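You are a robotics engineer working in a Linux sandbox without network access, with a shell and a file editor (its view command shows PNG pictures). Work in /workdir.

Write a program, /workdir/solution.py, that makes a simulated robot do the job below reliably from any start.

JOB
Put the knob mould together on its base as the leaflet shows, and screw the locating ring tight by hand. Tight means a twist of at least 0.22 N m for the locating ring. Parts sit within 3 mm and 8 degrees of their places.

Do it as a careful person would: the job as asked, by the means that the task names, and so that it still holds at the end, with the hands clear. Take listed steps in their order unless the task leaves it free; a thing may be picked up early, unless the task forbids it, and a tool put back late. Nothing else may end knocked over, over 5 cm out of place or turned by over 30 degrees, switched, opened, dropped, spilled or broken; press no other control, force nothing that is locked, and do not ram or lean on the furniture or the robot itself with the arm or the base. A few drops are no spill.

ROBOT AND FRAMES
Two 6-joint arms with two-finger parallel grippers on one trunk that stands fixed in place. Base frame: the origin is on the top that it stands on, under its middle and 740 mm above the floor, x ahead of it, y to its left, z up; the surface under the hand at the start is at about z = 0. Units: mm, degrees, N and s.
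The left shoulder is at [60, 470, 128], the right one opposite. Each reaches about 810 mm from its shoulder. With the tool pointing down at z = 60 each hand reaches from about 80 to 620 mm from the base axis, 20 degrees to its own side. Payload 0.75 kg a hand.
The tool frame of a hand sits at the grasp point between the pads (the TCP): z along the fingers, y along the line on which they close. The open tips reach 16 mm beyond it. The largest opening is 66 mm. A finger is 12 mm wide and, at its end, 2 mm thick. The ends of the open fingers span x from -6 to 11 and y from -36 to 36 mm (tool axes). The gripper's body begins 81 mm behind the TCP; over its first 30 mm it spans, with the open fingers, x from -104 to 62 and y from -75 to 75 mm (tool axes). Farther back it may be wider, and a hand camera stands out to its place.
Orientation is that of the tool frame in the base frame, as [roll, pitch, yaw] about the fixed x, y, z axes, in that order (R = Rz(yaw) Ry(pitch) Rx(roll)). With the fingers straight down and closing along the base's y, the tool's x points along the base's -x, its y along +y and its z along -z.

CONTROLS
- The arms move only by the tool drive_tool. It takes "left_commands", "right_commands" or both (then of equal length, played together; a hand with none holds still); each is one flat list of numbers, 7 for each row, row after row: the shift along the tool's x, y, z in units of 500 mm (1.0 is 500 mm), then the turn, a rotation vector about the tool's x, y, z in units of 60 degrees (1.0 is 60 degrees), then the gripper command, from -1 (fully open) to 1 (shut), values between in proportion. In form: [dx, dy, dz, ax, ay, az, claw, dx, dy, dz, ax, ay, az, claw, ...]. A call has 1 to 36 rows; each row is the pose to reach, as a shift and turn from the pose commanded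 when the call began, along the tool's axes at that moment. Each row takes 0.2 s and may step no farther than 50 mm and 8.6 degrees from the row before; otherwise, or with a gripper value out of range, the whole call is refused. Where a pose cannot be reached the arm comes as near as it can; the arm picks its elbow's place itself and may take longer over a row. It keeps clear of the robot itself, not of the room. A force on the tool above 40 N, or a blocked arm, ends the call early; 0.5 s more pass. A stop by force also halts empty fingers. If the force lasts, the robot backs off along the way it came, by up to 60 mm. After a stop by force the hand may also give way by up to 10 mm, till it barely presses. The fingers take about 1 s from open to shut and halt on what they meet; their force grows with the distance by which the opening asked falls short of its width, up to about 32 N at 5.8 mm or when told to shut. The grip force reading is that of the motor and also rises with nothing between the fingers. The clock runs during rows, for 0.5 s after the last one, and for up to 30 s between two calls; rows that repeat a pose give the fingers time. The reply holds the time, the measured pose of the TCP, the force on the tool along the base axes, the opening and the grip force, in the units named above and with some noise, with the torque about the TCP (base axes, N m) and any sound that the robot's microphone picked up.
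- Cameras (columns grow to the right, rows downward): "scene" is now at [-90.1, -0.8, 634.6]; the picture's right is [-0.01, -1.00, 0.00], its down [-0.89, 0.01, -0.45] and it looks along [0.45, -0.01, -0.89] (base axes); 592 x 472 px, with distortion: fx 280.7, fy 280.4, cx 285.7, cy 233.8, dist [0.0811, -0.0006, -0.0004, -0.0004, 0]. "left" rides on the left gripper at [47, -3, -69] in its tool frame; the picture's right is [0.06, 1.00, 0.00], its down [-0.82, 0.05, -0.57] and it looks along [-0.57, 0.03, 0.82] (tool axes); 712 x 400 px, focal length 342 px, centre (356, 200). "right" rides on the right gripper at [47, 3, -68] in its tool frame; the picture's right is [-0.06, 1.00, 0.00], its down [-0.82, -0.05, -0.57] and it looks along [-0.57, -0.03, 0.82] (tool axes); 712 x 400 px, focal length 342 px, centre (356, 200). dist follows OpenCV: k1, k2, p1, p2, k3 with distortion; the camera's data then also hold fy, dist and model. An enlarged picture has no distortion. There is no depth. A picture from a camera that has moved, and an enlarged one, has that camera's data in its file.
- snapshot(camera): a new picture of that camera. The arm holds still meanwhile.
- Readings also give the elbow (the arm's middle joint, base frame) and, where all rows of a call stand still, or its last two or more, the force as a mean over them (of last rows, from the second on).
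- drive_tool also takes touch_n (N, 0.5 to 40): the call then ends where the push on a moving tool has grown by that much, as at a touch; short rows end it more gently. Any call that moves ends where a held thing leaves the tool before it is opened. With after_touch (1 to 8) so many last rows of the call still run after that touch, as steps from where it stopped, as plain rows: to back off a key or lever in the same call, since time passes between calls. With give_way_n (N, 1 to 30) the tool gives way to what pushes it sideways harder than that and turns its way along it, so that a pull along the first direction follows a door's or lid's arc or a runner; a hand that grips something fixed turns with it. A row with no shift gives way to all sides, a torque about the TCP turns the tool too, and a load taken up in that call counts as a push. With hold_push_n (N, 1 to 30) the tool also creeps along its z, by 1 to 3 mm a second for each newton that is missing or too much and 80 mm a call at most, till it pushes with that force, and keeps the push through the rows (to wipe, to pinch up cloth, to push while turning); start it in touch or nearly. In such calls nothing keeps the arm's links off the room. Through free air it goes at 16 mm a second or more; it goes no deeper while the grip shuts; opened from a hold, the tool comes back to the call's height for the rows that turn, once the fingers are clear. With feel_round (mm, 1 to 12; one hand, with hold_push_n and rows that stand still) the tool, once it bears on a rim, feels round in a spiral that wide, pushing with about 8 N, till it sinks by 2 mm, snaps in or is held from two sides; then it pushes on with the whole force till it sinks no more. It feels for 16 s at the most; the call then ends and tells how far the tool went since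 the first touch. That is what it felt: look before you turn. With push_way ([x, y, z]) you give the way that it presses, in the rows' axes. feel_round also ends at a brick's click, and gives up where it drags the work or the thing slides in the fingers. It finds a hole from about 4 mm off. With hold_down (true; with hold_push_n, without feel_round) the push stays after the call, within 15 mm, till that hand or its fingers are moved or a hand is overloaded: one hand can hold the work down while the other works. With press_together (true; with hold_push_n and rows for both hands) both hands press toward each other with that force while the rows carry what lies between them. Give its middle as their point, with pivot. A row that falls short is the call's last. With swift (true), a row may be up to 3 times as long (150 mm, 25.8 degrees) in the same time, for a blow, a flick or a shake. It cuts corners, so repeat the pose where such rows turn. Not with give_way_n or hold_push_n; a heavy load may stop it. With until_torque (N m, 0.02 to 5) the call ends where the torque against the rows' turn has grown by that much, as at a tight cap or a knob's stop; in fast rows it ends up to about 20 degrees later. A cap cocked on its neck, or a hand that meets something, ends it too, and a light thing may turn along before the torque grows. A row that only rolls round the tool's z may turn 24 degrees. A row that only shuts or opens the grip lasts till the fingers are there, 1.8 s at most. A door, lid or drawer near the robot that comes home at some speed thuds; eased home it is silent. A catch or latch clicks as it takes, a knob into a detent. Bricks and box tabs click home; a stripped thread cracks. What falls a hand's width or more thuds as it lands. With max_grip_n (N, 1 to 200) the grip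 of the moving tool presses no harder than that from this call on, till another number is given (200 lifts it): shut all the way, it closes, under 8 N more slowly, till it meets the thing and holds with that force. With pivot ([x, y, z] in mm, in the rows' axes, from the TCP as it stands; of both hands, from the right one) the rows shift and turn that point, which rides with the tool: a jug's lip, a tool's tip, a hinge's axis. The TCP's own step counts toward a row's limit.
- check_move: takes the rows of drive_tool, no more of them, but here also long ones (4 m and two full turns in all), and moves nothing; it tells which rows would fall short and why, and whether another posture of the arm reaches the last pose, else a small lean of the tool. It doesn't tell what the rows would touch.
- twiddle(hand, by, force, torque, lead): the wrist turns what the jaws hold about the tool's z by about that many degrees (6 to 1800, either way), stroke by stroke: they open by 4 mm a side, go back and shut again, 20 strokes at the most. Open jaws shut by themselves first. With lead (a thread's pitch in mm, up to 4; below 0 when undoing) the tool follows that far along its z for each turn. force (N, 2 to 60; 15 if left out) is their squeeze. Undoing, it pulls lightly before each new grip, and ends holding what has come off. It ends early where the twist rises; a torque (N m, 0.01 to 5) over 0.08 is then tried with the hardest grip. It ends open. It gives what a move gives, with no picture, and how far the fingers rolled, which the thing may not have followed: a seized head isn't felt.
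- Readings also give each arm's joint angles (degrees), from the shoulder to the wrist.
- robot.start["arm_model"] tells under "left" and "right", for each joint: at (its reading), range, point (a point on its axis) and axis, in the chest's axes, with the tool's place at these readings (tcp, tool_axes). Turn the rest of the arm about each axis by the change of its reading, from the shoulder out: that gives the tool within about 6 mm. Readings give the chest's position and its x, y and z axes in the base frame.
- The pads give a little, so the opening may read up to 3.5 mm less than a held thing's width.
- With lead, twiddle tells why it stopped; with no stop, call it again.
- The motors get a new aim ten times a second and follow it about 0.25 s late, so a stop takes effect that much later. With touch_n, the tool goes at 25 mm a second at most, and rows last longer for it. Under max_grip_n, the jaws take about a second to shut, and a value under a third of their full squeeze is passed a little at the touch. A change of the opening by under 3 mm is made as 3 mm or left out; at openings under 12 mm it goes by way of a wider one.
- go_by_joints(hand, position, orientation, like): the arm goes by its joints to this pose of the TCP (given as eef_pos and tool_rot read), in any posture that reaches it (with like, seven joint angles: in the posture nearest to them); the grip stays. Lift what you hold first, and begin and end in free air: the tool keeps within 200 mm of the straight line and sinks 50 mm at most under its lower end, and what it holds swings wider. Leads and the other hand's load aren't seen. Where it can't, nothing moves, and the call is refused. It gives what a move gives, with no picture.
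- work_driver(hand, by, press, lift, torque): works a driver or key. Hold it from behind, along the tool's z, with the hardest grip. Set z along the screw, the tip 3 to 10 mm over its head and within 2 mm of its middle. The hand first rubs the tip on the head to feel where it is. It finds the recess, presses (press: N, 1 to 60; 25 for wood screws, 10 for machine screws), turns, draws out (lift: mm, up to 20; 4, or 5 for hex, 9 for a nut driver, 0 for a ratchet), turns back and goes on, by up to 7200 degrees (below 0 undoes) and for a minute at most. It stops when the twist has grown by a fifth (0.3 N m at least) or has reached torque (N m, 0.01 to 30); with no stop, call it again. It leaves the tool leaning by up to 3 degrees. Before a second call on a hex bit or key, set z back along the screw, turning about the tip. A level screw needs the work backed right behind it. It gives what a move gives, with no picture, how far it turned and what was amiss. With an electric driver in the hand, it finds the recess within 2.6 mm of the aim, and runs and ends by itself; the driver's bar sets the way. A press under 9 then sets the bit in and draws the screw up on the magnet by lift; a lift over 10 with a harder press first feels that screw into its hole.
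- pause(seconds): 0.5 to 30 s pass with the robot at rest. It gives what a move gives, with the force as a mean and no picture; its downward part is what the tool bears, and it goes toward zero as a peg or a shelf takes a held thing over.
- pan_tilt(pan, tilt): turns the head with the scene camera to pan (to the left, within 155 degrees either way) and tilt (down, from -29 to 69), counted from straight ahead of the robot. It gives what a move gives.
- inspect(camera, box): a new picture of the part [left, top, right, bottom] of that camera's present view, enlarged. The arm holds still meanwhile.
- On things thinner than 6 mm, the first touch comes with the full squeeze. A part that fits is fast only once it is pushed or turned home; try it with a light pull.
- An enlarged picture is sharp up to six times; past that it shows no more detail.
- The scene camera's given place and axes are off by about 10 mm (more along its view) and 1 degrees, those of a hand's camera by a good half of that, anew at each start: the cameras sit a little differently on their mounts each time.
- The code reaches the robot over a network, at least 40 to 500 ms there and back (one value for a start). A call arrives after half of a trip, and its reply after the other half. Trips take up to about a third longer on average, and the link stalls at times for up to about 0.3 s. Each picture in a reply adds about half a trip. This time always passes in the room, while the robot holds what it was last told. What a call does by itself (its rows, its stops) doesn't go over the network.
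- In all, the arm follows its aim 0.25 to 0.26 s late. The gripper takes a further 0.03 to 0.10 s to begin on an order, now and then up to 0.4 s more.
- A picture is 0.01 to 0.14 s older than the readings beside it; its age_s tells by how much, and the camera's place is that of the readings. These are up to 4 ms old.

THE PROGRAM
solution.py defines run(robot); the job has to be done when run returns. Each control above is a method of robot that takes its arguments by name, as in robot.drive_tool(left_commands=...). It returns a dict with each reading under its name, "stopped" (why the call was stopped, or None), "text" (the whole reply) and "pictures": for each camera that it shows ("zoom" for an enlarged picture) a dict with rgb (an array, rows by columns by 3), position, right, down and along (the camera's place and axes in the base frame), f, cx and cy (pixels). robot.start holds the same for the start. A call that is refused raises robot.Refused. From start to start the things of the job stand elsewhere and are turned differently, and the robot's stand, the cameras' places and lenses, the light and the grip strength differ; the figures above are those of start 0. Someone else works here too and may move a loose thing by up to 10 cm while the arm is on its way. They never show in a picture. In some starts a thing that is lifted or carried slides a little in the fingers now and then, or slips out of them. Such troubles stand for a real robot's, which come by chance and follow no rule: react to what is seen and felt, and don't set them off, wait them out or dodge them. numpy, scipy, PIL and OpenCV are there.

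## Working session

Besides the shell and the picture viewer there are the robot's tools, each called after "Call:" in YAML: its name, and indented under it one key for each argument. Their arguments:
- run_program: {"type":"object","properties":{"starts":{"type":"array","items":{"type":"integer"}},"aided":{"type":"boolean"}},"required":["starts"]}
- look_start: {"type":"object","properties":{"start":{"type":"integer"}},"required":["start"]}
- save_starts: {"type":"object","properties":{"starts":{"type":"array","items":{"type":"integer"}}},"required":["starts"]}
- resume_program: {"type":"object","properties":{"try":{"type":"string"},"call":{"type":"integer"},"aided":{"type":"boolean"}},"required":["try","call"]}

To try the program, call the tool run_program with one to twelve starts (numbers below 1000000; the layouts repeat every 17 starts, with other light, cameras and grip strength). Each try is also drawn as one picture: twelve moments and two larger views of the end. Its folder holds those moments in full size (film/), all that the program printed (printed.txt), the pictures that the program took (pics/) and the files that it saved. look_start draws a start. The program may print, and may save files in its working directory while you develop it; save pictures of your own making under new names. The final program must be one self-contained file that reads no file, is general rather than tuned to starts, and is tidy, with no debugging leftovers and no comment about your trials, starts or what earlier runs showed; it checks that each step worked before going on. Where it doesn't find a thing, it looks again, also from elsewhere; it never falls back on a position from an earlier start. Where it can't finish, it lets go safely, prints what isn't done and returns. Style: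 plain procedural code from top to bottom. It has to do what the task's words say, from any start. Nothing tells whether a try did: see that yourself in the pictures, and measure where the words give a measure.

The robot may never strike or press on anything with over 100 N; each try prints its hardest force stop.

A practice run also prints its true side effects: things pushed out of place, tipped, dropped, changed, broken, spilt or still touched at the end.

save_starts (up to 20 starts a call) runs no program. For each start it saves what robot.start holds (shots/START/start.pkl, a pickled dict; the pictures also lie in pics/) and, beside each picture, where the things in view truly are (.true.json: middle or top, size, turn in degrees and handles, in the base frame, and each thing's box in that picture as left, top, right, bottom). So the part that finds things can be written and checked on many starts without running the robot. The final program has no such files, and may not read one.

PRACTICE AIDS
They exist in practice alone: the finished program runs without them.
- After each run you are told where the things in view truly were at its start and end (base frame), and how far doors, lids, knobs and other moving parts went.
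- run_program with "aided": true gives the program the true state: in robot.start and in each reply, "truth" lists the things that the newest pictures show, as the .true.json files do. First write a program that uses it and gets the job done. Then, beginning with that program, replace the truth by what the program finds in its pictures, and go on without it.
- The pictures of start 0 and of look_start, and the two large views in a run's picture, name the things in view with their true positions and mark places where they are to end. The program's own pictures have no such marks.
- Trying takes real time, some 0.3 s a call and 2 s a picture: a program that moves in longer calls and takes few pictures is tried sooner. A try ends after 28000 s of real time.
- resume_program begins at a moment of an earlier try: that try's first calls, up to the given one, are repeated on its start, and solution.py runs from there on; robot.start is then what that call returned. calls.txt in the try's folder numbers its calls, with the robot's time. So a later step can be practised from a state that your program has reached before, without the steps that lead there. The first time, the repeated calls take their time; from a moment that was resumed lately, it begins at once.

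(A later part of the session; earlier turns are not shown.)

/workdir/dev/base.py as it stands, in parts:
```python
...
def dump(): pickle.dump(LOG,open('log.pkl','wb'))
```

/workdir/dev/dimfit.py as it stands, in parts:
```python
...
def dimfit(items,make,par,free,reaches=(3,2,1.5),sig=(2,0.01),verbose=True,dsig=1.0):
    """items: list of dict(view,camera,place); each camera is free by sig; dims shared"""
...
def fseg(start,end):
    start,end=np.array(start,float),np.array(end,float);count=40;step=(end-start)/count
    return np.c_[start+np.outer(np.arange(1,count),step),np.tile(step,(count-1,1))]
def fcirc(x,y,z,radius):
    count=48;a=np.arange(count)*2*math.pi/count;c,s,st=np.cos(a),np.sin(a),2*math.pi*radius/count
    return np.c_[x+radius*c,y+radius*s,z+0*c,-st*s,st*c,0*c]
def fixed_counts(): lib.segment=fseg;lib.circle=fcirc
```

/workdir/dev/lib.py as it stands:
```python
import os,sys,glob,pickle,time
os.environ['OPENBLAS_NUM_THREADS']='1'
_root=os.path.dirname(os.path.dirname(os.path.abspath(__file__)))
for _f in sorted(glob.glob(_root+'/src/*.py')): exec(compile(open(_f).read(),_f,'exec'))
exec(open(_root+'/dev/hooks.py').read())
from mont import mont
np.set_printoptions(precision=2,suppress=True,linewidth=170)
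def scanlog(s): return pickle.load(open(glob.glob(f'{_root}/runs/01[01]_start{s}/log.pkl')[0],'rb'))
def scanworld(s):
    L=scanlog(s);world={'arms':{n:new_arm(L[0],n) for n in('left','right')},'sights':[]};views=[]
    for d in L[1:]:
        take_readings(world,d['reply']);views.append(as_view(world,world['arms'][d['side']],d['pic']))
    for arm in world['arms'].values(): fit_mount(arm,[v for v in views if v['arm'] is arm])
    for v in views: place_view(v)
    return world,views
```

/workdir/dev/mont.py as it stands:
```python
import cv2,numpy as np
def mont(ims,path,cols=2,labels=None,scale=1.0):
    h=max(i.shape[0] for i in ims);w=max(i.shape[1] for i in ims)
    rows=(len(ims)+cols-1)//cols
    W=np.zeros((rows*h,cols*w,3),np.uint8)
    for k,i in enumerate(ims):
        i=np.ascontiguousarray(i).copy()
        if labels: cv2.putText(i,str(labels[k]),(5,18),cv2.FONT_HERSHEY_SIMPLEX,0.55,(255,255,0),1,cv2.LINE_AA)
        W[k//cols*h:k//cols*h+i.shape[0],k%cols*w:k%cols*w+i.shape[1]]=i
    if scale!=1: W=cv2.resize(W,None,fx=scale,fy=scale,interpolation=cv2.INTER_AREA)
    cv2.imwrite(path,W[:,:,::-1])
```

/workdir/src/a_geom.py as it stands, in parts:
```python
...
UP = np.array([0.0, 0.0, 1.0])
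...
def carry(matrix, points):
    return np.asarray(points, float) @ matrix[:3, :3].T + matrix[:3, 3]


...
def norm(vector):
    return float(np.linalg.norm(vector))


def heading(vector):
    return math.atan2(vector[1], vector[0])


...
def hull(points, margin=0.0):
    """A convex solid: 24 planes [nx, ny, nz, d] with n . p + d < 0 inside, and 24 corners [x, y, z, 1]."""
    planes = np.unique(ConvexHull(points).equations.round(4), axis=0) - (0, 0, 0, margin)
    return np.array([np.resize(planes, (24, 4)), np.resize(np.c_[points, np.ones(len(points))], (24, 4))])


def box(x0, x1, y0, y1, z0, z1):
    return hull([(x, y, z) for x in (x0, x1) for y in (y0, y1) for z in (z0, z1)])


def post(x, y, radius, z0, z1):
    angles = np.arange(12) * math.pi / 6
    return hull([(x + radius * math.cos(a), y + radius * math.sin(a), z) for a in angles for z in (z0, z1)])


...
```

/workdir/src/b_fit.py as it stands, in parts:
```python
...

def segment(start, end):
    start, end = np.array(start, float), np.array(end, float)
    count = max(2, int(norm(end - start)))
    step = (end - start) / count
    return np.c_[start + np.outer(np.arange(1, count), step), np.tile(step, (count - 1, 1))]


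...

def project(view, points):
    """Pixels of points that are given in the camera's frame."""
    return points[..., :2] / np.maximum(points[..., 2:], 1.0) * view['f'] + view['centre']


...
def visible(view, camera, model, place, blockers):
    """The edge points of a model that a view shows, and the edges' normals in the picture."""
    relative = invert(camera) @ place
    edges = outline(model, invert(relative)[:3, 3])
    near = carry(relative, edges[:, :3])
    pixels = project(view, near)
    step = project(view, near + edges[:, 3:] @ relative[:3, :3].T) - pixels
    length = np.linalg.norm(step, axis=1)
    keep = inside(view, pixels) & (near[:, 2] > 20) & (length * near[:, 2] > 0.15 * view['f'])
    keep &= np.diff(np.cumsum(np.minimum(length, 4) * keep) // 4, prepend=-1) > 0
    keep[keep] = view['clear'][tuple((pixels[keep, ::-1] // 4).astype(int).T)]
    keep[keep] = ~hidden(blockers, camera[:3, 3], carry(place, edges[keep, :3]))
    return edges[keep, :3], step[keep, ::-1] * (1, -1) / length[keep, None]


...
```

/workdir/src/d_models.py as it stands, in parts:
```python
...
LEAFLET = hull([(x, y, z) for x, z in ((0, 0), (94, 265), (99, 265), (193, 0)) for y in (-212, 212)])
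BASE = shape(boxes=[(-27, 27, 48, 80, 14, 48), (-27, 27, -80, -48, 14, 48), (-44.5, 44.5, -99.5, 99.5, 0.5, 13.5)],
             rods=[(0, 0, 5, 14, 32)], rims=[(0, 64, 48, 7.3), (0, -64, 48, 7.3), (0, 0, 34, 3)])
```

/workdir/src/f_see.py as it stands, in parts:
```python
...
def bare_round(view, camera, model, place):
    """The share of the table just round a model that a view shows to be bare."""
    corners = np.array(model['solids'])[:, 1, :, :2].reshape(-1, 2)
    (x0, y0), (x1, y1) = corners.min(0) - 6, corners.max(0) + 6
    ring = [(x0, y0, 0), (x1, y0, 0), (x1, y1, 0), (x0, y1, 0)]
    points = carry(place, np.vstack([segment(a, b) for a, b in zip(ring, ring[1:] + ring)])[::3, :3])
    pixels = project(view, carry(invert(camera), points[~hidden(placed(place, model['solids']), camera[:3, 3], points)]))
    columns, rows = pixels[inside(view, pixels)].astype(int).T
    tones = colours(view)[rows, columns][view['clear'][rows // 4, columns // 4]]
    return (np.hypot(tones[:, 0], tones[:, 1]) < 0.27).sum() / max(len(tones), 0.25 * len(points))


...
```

View /tmp/a.png

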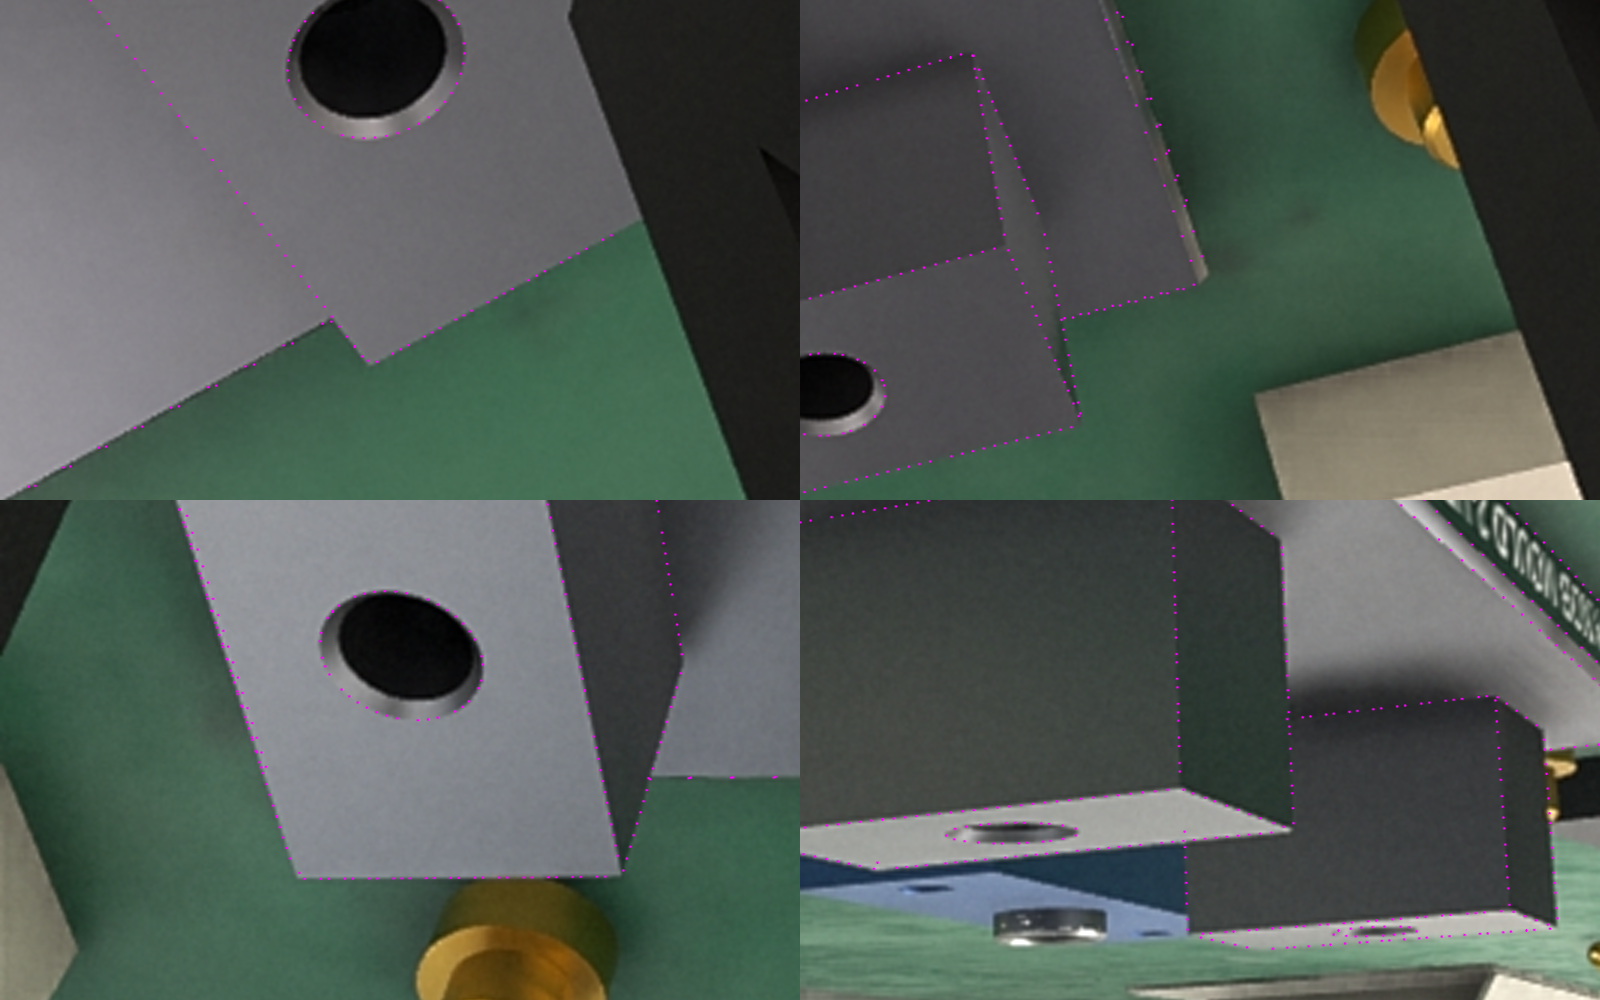

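```bash
cd /workdir && python - <<'E'
s=open('src/b_fit.py').read()
i=s.index('def segment(');j=s.index('def project(')
s=s[:i]+'''# An edge is a row of points [x, y, z, step to the next point, depth under the surface that it is seen in].

def segment(start, end):
    start, end = np.array(start, float), np.array(end, float)
    count = max(2, int(norm(end - start)))
    step = (end - start) / count
    return np.c_[start + np.outer(np.arange(1, count), step), np.tile(np.r_[step, 0], (count - 1, 1))]


def circle(x, y, z, radius, depth=0.0):
    count = int(2 * math.pi * radius) + 12
    angles = np.arange(count) * 2 * math.pi / count
    cos, sin, step, none = np.cos(angles), np.sin(angles), 2 * math.pi * radius / count, np.zeros(count)
    return np.c_[x + radius * cos, y + radius * sin, z + none, -step * sin, step * cos, none, depth + none]


def loop(x0, x1, y0, y1, z):
    corners = [(x0, y0, z), (x1, y0, z), (x1, y1, z), (x0, y1, z)]
    return list(zip(corners, corners[1:] + corners))


def shape(boxes=(), rods=(), rims=(), lines=(), cores=()):
    """Boxes (x0, x1, y0, y1, z0, z1) and upright rods (x, y, radius, z0, z1) show edges and hide what is
    behind them. Rims (x, y, z, radius[, depth]) and lines only show; cores only hide."""
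    lines = list(lines)
    for x0, x1, y0, y1, z0, z1 in boxes:
        lines += loop(x0, x1, y0, y1, z0) + loop(x0, x1, y0, y1, z1)
        lines += [((x, y, z0), (x, y, z1)) for x in (x0, x1) for y in (y0, y1)]
    return {'edges': np.vstack([circle(*rim) for rim in rims] + [segment(*line) for line in lines]), 'rods': rods,
            'solids': [box(*sides) for sides in boxes] + [post(*rod) for rod in rods] + list(cores)}


def outline(model, eye):
    edges = [model['edges']]
    for x, y, radius, z0, z1 in model['rods']:
        away = eye[:2] - (x, y)
        spread = math.acos(min(1.0, radius / max(norm(away), 1e-6)))
        for angle in (heading(away) + spread, heading(away) - spread):
            foot = (x + radius * math.cos(angle), y + radius * math.sin(angle))
            edges.append(segment((*foot, z0), (*foot, z1)))
    return np.vstack(edges)


'''+s[j:]
s=s.replace("edges[:, 3:] @ relative","edges[:, 3:6] @ relative").replace("carry(place, edges[keep, :3]))","carry(place, edges[keep, :3] + edges[keep, 6:] * UP))")
open('src/b_fit.py','w').write(s)
s=open('src/f_see.py').read()
s=s.replace("""    ring = [(x0, y0, 0), (x1, y0, 0), (x1, y1, 0), (x0, y1, 0)]
    points = carry(place, np.vstack([segment(a, b) for a, b in zip(ring, ring[1:] + ring)])[::3, :3])""","""    points = carry(place, np.vstack([segment(*line) for line in loop(x0, x1, y0, y1, 0)])[::3, :3])""")
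open('src/f_see.py','w').write(s)
s=open('src/d_models.py').read()
i=s.index('BASE = shape')
s=s[:i]+'''

def holes(ys, top, radius, bevel):
    """The rims of bevelled holes in a row along y."""
    return [rim for y in ys for rim in ((0, y, top, radius + bevel), (0, y, top - bevel, radius, bevel))]


BASE = shape(boxes=[(-27, 27, 48, 80, 14, 48), (-27, 27, -80, -48, 14, 48)], rods=[(0, 0, 5, 14, 32)],
             rims=holes((64, -64), 48, 6.1, 1.2) + [(0, 0, 34, 3), (0, 0, 32, 5), (0, 0, 14, 5)],
             lines=loop(-45, 45, -100, 100, 1.5) + loop(-45, 45, -100, 100, 12.5) + loop(-43.5, 43.5, -98.5, 98.5, 14),
             cores=[hull([(a * (45 - inset), b * (100 - inset), z) for a in (1, -1) for b in (1, -1)
                          for z, inset in ((0, 0), (12.5, 0), (14, 1.5))])])
'''
open('src/d_models.py','w').write(s)
s=open('dev/dimfit.py').read()
s=s.replace("np.tile(step,(count-1,1))]","np.tile(np.r_[step,0],(count-1,1))]").replace("def fcirc(x,y,z,radius):","def fcirc(x,y,z,radius,depth=0):").replace("st*c,0*c]","st*c,0*c,depth+0*c]")
open('dev/dimfit.py','w').write(s)
E
cd dev && python -c "
from lib import *
P=[p for s in (0,4,7) for p in pickle.load(open(f'../runs/012_start{s}/log.pkl','rb'))[3]]
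pickle.dump(P,open('parts.pkl','wb'))
from collections import defaultdict
D=defaultdict(list)
for n,t,v in P: D[n].append(v['rgb'])
print({k:len(v) for k,v in D.items()})
ims=[]
for n in ['cavity plate','return spring','locating ring','ejector pin','guide pillar']:
    ims+=[D[n][i] for i in (0,2,5)]
mont(ims,'/tmp/a.png',3,None,0.85)
"
```

```text
{'ejector plate': 10, 'core plate': 9, 'cavity plate': 10, 'ejector pin': 12, 'guide pillar': 12, 'return spring': 8, 'core insert': 7, 'sprue bush': 6, 'locating ring': 8}
```

View /tmp/a.png

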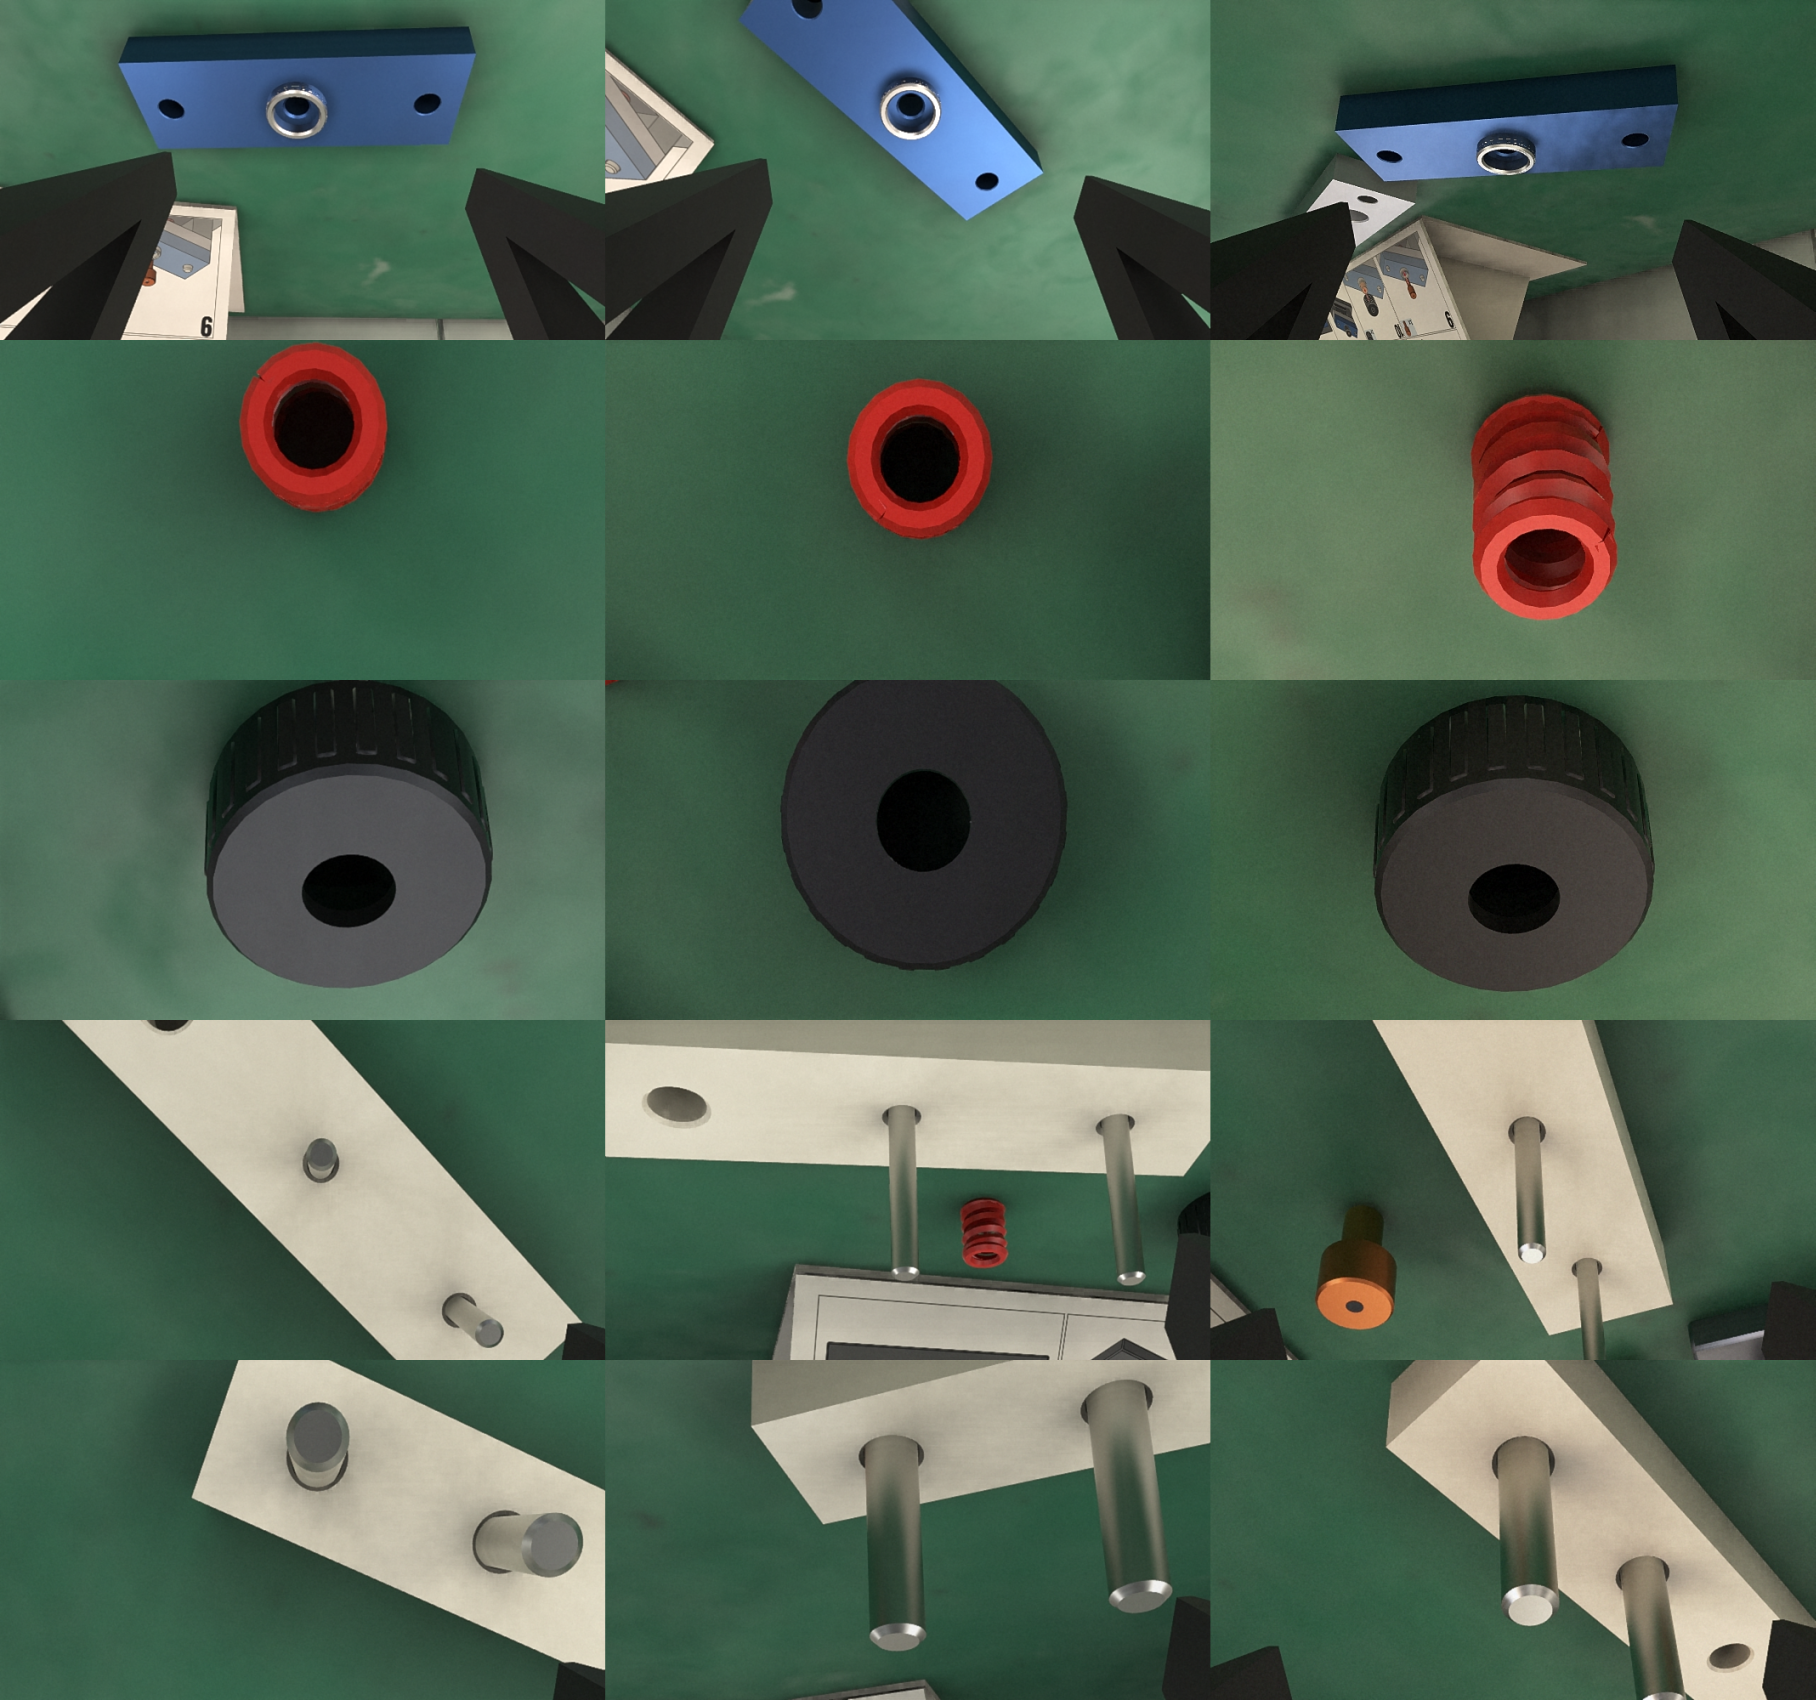

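```bash
cd /workdir && ls && ls dev src && wc -l src/*
```

```text
dev
pics
runs
shots
solution.py
src
start0
dev:
base.py
build.py
dimfit.py
fing0.pkl
hooks.py
kin0.py
layouts.py
lib.py
mont.py
mounts.pkl
parts.pkl
scan_main.py
survey_main.py
t1.py
t10.py
t11.py
t12.py
t13.py
t14.py
t2.py
t3.py
t4.py
t5.py
t6.py
t7.py
t8.py
t9.py
vis0.py

src:
a_geom.py
b_fit.py
c_arm.py
d_models.py
e_move.py
f_see.py
g_plan.py
h_find.py
  106 src/a_geom.py
  182 src/b_fit.py
   87 src/c_arm.py
   48 src/d_models.py
  119 src/e_move.py
  220 src/f_see.py
  100 src/g_plan.py
   83 src/h_find.py
  945 total
```

```bash
cd /workdir && cat src/a_geom.py src/b_fit.py
```

```text
import functools
import math

import cv2
import numpy as np
from scipy.optimize import least_squares
from scipy.spatial import ConvexHull
from scipy.spatial.transform import Rotation

DEG = math.pi / 180
UP = np.array([0.0, 0.0, 1.0])


class Trouble(Exception):
    """A step could not be done."""


# ---------------------------------------------------------------- poses (4 x 4 matrices, mm and radians)

def pose(rotation=np.eye(3), place=(0, 0, 0)):
    matrix = np.eye(4)
    matrix[:3, :3] = rotation
    matrix[:3, 3] = place
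    return matrix


def shift(x=0.0, y=0.0, z=0.0):
    return pose(place=(x, y, z))


def turn(axis, angle):
    """Turn about the x (0), y (1) or z (2) axis."""
    matrix = np.eye(4)
    i, j = (axis + 1) % 3, (axis + 2) % 3
    matrix[i, i] = matrix[j, j] = math.cos(angle)
    matrix[j, i] = math.sin(angle)
    matrix[i, j] = -matrix[j, i]
    return matrix


def invert(matrix):
    return pose(matrix[:3, :3].T, -matrix[:3, :3].T @ matrix[:3, 3])


def carry(matrix, points):
    return np.asarray(points, float) @ matrix[:3, :3].T + matrix[:3, 3]


def from_vector(vector):
    return pose(cv2.Rodrigues(np.array(vector[3:], float))[0], vector[:3])


def to_vector(matrix):
    return np.r_[matrix[:3, 3], Rotation.from_matrix(matrix[:3, :3]).as_rotvec()]


def norm(vector):
    return float(np.linalg.norm(vector))


def heading(vector):
    return math.atan2(vector[1], vector[0])


def tool_axes(azimuth, pitch):
    """Fingers down, camera looking toward azimuth, fingers leaning that way by pitch."""
    return turn(2, azimuth) @ turn(1, math.pi - pitch)


def hull(points, margin=0.0):
    """A convex solid: 24 planes [nx, ny, nz, d] with n . p + d < 0 inside, and 24 corners [x, y, z, 1]."""
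    planes = np.unique(ConvexHull(points).equations.round(4), axis=0) - (0, 0, 0, margin)
    return np.array([np.resize(planes, (24, 4)), np.resize(np.c_[points, np.ones(len(points))], (24, 4))])


def box(x0, x1, y0, y1, z0, z1):
    return hull([(x, y, z) for x in (x0, x1) for y in (y0, y1) for z in (z0, z1)])


def post(x, y, radius, z0, z1):
    angles = np.arange(12) * math.pi / 6
    return hull([(x + radius * math.cos(a), y + radius * math.sin(a), z) for a in angles for z in (z0, z1)])


def placed(matrix, solids):
    return list(np.reshape(solids, (-1, 2, 24, 4)) @ np.array([invert(matrix), matrix.T]))


def clearance(these, those):
    """The gap between two sets of solids, at the least; below zero they overlap."""
    these, those = np.reshape(these, (-1, 2, 24, 4)), np.reshape(those, (-1, 2, 24, 4))
    gaps = []
    for one, other in ((these, those), (those, these)):
        heights = other[:, 1].transpose(1, 0, 2).reshape(-1, 4) @ one[:, 0].transpose(1, 0, 2).reshape(-1, 4).T
        gaps.append(heights.reshape(24, len(other), 24, len(one)).min(0).max(1))
    return float(np.maximum(gaps[0], gaps[1].T).min(initial=999))


def hidden(solids, eye, points):
    """Which points have a solid between them and the eye."""
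    rays, behind = points - eye, np.zeros(len(points), bool)
    for planes, _ in solids:
        slope = planes[:, :3] @ rays.T
        cross = -(planes[:, :3] @ eye + planes[:, 3] + 0.2)[:, None] / np.where(abs(slope) < 1e-9, 1e-9, slope)
        behind |= np.where(slope <= -1e-9, cross, 0).max(0, initial=0) < np.where(slope > -1e-9, cross, 1).min(0, initial=1)
    return behind


# ---------------------------------------------------------------- edge models and their fit to pictures

# An edge is a row of points [x, y, z, step to the next point, depth under the surface that it is seen in].

def segment(start, end):
    start, end = np.array(start, float), np.array(end, float)
    count = max(2, int(norm(end - start)))
    step = (end - start) / count
    return np.c_[start + np.outer(np.arange(1, count), step), np.tile(np.r_[step, 0], (count - 1, 1))]


def circle(x, y, z, radius, depth=0.0):
    count = int(2 * math.pi * radius) + 12
    angles = np.arange(count) * 2 * math.pi / count
    cos, sin, step, none = np.cos(angles), np.sin(angles), 2 * math.pi * radius / count, np.zeros(count)
    return np.c_[x + radius * cos, y + radius * sin, z + none, -step * sin, step * cos, none, depth + none]


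def loop(x0, x1, y0, y1, z):
    corners = [(x0, y0, z), (x1, y0, z), (x1, y1, z), (x0, y1, z)]
    return list(zip(corners, corners[1:] + corners))


def shape(boxes=(), rods=(), rims=(), lines=(), cores=()):
    """Boxes (x0, x1, y0, y1, z0, z1) and upright rods (x, y, radius, z0, z1) show edges and hide what is
    behind them. Rims (x, y, z, radius[, depth]) and lines only show; cores only hide."""
    lines = list(lines)
    for x0, x1, y0, y1, z0, z1 in boxes:
        lines += loop(x0, x1, y0, y1, z0) + loop(x0, x1, y0, y1, z1)
        lines += [((x, y, z0), (x, y, z1)) for x in (x0, x1) for y in (y0, y1)]
    return {'edges': np.vstack([circle(*rim) for rim in rims] + [segment(*line) for line in lines]), 'rods': rods,
            'solids': [box(*sides) for sides in boxes] + [post(*rod) for rod in rods] + list(cores)}


def outline(model, eye):
    edges = [model['edges']]
    for x, y, radius, z0, z1 in model['rods']:
        away = eye[:2] - (x, y)
        spread = math.acos(min(1.0, radius / max(norm(away), 1e-6)))
        for angle in (heading(away) + spread, heading(away) - spread):
            foot = (x + radius * math.cos(angle), y + radius * math.sin(angle))
            edges.append(segment((*foot, z0), (*foot, z1)))
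    return np.vstack(edges)


def project(view, points):
    """Pixels of points that are given in the camera's frame."""
    return points[..., :2] / np.maximum(points[..., 2:], 1.0) * view['f'] + view['centre']


def rays(view, pixels):
    pixels = np.asarray(pixels, float)
    flat = (pixels - view['centre']) / view['f']
    return np.concatenate([flat, np.ones(pixels.shape[:-1] + (1,))], -1)


def on_level(view, pixels, height):
    """Where the rays through these pixels meet a level plane."""
    way, eye = rays(view, pixels) @ view['camera'][:3, :3].T, view['camera'][:3, 3]
    return eye + way * (height - eye[2]) / np.minimum(way[..., 2:], -0.02)


def inside(view, pixels, margin=4):
    return ((pixels > margin) & (pixels < np.array(view['rgb'].shape[1::-1]) - 1 - margin)).all(-1)


def visible(view, camera, model, place, blockers):
    """The edge points of a model that a view shows, and the edges' normals in the picture."""
    relative = invert(camera) @ place
    edges = outline(model, invert(relative)[:3, 3])
    near = carry(relative, edges[:, :3])
    pixels = project(view, near)
    step = project(view, near + edges[:, 3:6] @ relative[:3, :3].T) - pixels
    length = np.linalg.norm(step, axis=1)
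    keep = inside(view, pixels) & (near[:, 2] > 20) & (length * near[:, 2] > 0.15 * view['f'])
    keep &= np.diff(np.cumsum(np.minimum(length, 4) * keep) // 4, prepend=-1) > 0
    keep[keep] = view['clear'][tuple((pixels[keep, ::-1] // 4).astype(int).T)]
    keep[keep] = ~hidden(blockers, camera[:3, 3], carry(place, edges[keep, :3] + edges[keep, 6:] * UP))
    return edges[keep, :3], step[keep, ::-1] * (1, -1) / length[keep, None]


def toned(view):
    if 'toned' not in view:
        view['toned'] = cv2.GaussianBlur(np.sqrt(view['rgb'].astype(np.float32) + 4) * 8, (0, 0), 0.8)
    return view['toned']


def edge_field(view, blur):
    """The way across the edges near each pixel, as a vector with twice its angle."""
    gx, gy = cv2.Sobel(toned(view), -1, 1, 0) / 8, cv2.Sobel(toned(view), -1, 0, 1) / 8
    field = np.dstack([(gx * gx - gy * gy).sum(2), 2 * (gx * gy).sum(2)])
    field /= (gx * gx + gy * gy).sum(2)[..., None] + 6
    return cv2.GaussianBlur(field, (0, 0), blur)


def nearest_edges(view, pixels, normals, reach):
    """How far along each normal the likeliest edge lies, and whether there is one."""
    steps = np.arange(-reach - 1.5, reach + 1.6, 0.5)
    profile = 0
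    for side in (-1.5, 0, 1.5):
        line = (pixels + side * normals[:, ::-1] * (1, -1))[:, None] + steps[:, None] * normals[:, None]
        profile = profile + cv2.remap(toned(view), line.astype(np.float32), None, cv2.INTER_CUBIC,
                                      borderMode=cv2.BORDER_REPLICATE) / 3
    slope, steps = np.linalg.norm(profile[:, 2:] - profile[:, :-2], axis=2), steps[2:-2]
    before, here, after = slope[:, :-2], slope[:, 1:-1], slope[:, 2:]
    merit = ((here >= before) & (here > after) & (here > 1.8)) * np.minimum(here, 12) ** 0.7 \
        * np.exp(-(steps / reach) ** 2)
    best = np.arange(len(pixels)), merit.argmax(1)
    bend = np.minimum(before[best] - 2 * here[best] + after[best], -1e-6)
    return steps[best[1]] + 0.25 * (before[best] - after[best]) / bend, merit[best] > 0


def sightings(views, models, layout, x, blockers):
    """For each view and model: the pixels and normals of its visible edges, and how they move with x."""
    cameras, places = layout(x)
    nudged = [layout(x + 1e-3 * unit) for unit in np.eye(len(x))]
    solids = list(blockers) + [solid for model, place in zip(models, places) for solid in placed(place, model['solids'])]
    found = []
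    for i, view in enumerate(views):
        for j, model in enumerate(models):
            points, normals = visible(view, cameras[i], model, places[j], solids)
            if len(points) > 2:
                pixels = project(view, carry(invert(cameras[i]) @ places[j], points))
                moved = [project(view, carry(invert(c[i]) @ p[j], points)) for c, p in nudged]
                depth = float(np.median(carry(invert(cameras[i]) @ places[j], points)[:, 2]))
                found.append({'view': i, 'model': j, 'pixels': pixels, 'normals': normals,
                              'slopes': (np.array(moved) - pixels) / 1e-3, 'noise': 0.3 + 0.06 * view['f'] / depth})
    return found


def search(views, models, layout, x, free, blockers=(), tries=3000):
    """Vary the free entries of x widely, then ever less, for the most edges under the models' outlines."""
    random, x, free = np.random.default_rng(0), np.array(x, float), list(free)
    seen = [s for s in sightings(views, models, layout, x, blockers) if abs(s['slopes'][free]).max() > 0.05]
    if not seen:
        return x
    trials = np.vstack([np.zeros(len(free)), random.normal(size=(tries, len(free)))]).astype(np.float32)
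    spread = max(np.median(np.linalg.norm(np.linalg.norm(s['slopes'][free], axis=0), axis=1)) for s in seen)
    for blur in (min(5.0, 1.5 + spread / 8), min(3.0, 1.2 + spread / 16), 1.3, 1.0):
        fields = {i: edge_field(views[i], blur) for i in {s['view'] for s in seen}}
        merit = -0.004 / blur * ((x[free] + trials) ** 2).sum(1)
        for s in seen:
            some = slice(None, None, 1 + len(s['pixels']) // 200)
            nx, ny = s['normals'][some].T
            pixels = s['pixels'][some] + np.tensordot(trials, s['slopes'][free][:, some], 1)
            field = cv2.remap(fields[s['view']], pixels.astype(np.float32), None, cv2.INTER_LINEAR)
            share = math.sqrt(len(s['pixels'])) / sum(math.sqrt(len(t['pixels'])) for t in seen)
            merit += share * (field[..., 0] * (nx * nx - ny * ny) + field[..., 1] * 2 * nx * ny).mean(1)
        best = trials[np.argsort(-merit)[:25]]
        jitter = random.normal(size=(tries // 50, 25, len(free))) * random.uniform(0.1, 1, (tries // 50, 25, 1))
        sway = np.maximum(np.max([abs(s['slopes'][free]).mean(1).max(1) for s in seen], 0), 2 * blur)
        trials = np.vstack([best, (best + jitter * 1.5 * blur / sway).reshape(-1, len(free))]).astype(np.float32)
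    x[free] += best[0]
    return x


def refine(views, models, layout, x, blockers=(), reaches=(4, 2.5, 1.5)):
    """Pull the models onto the nearest edges. layout(x) gives the poses of the cameras and of the models;
    x is expected to be about 0 +- 1. Returns x, its covariance and, per view and model, the edge points
    that were borne out and those that were looked for."""
    x = np.array(x, float)
    weight, borne, sought = np.eye(len(x)), *np.zeros((2, len(views), len(models)))
    for reach in reaches:
        seen = sightings(views, models, layout, x, blockers)
        for s in seen:
            s['gaps'], s['met'] = nearest_edges(views[s['view']], s['pixels'], s['normals'], reach + s['noise'])
            s['rows'] = (s['slopes'] * s['normals']).sum(2).T
        step = np.zeros(len(x))
        for _ in range(6):
            weight, pull = np.eye(len(x)), -x
            for s in seen:
                miss = (s['gaps'] - s['rows'] @ step) / max(s['noise'] * 1.5, reach * 0.4)
                trust = s['met'] / (1 + miss ** 2) ** 2 / s['noise'] ** 2 / max(1.0, len(miss) / 60)
                weight, pull = weight + (s['rows'].T * trust) @ s['rows'], pull + (s['rows'].T * trust) @ s['gaps']
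                borne[s['view'], s['model']] = (s['met'] & (abs(miss) < 1.3)).sum()
                sought[s['view'], s['model']] = len(miss)
            step = np.linalg.solve(weight, pull)
        x += step
    return {'x': x, 'covariance': np.linalg.inv(weight), 'borne': borne, 'sought': sought,
            'support': borne.sum(0) / np.maximum(sought.sum(0), 12)}
```

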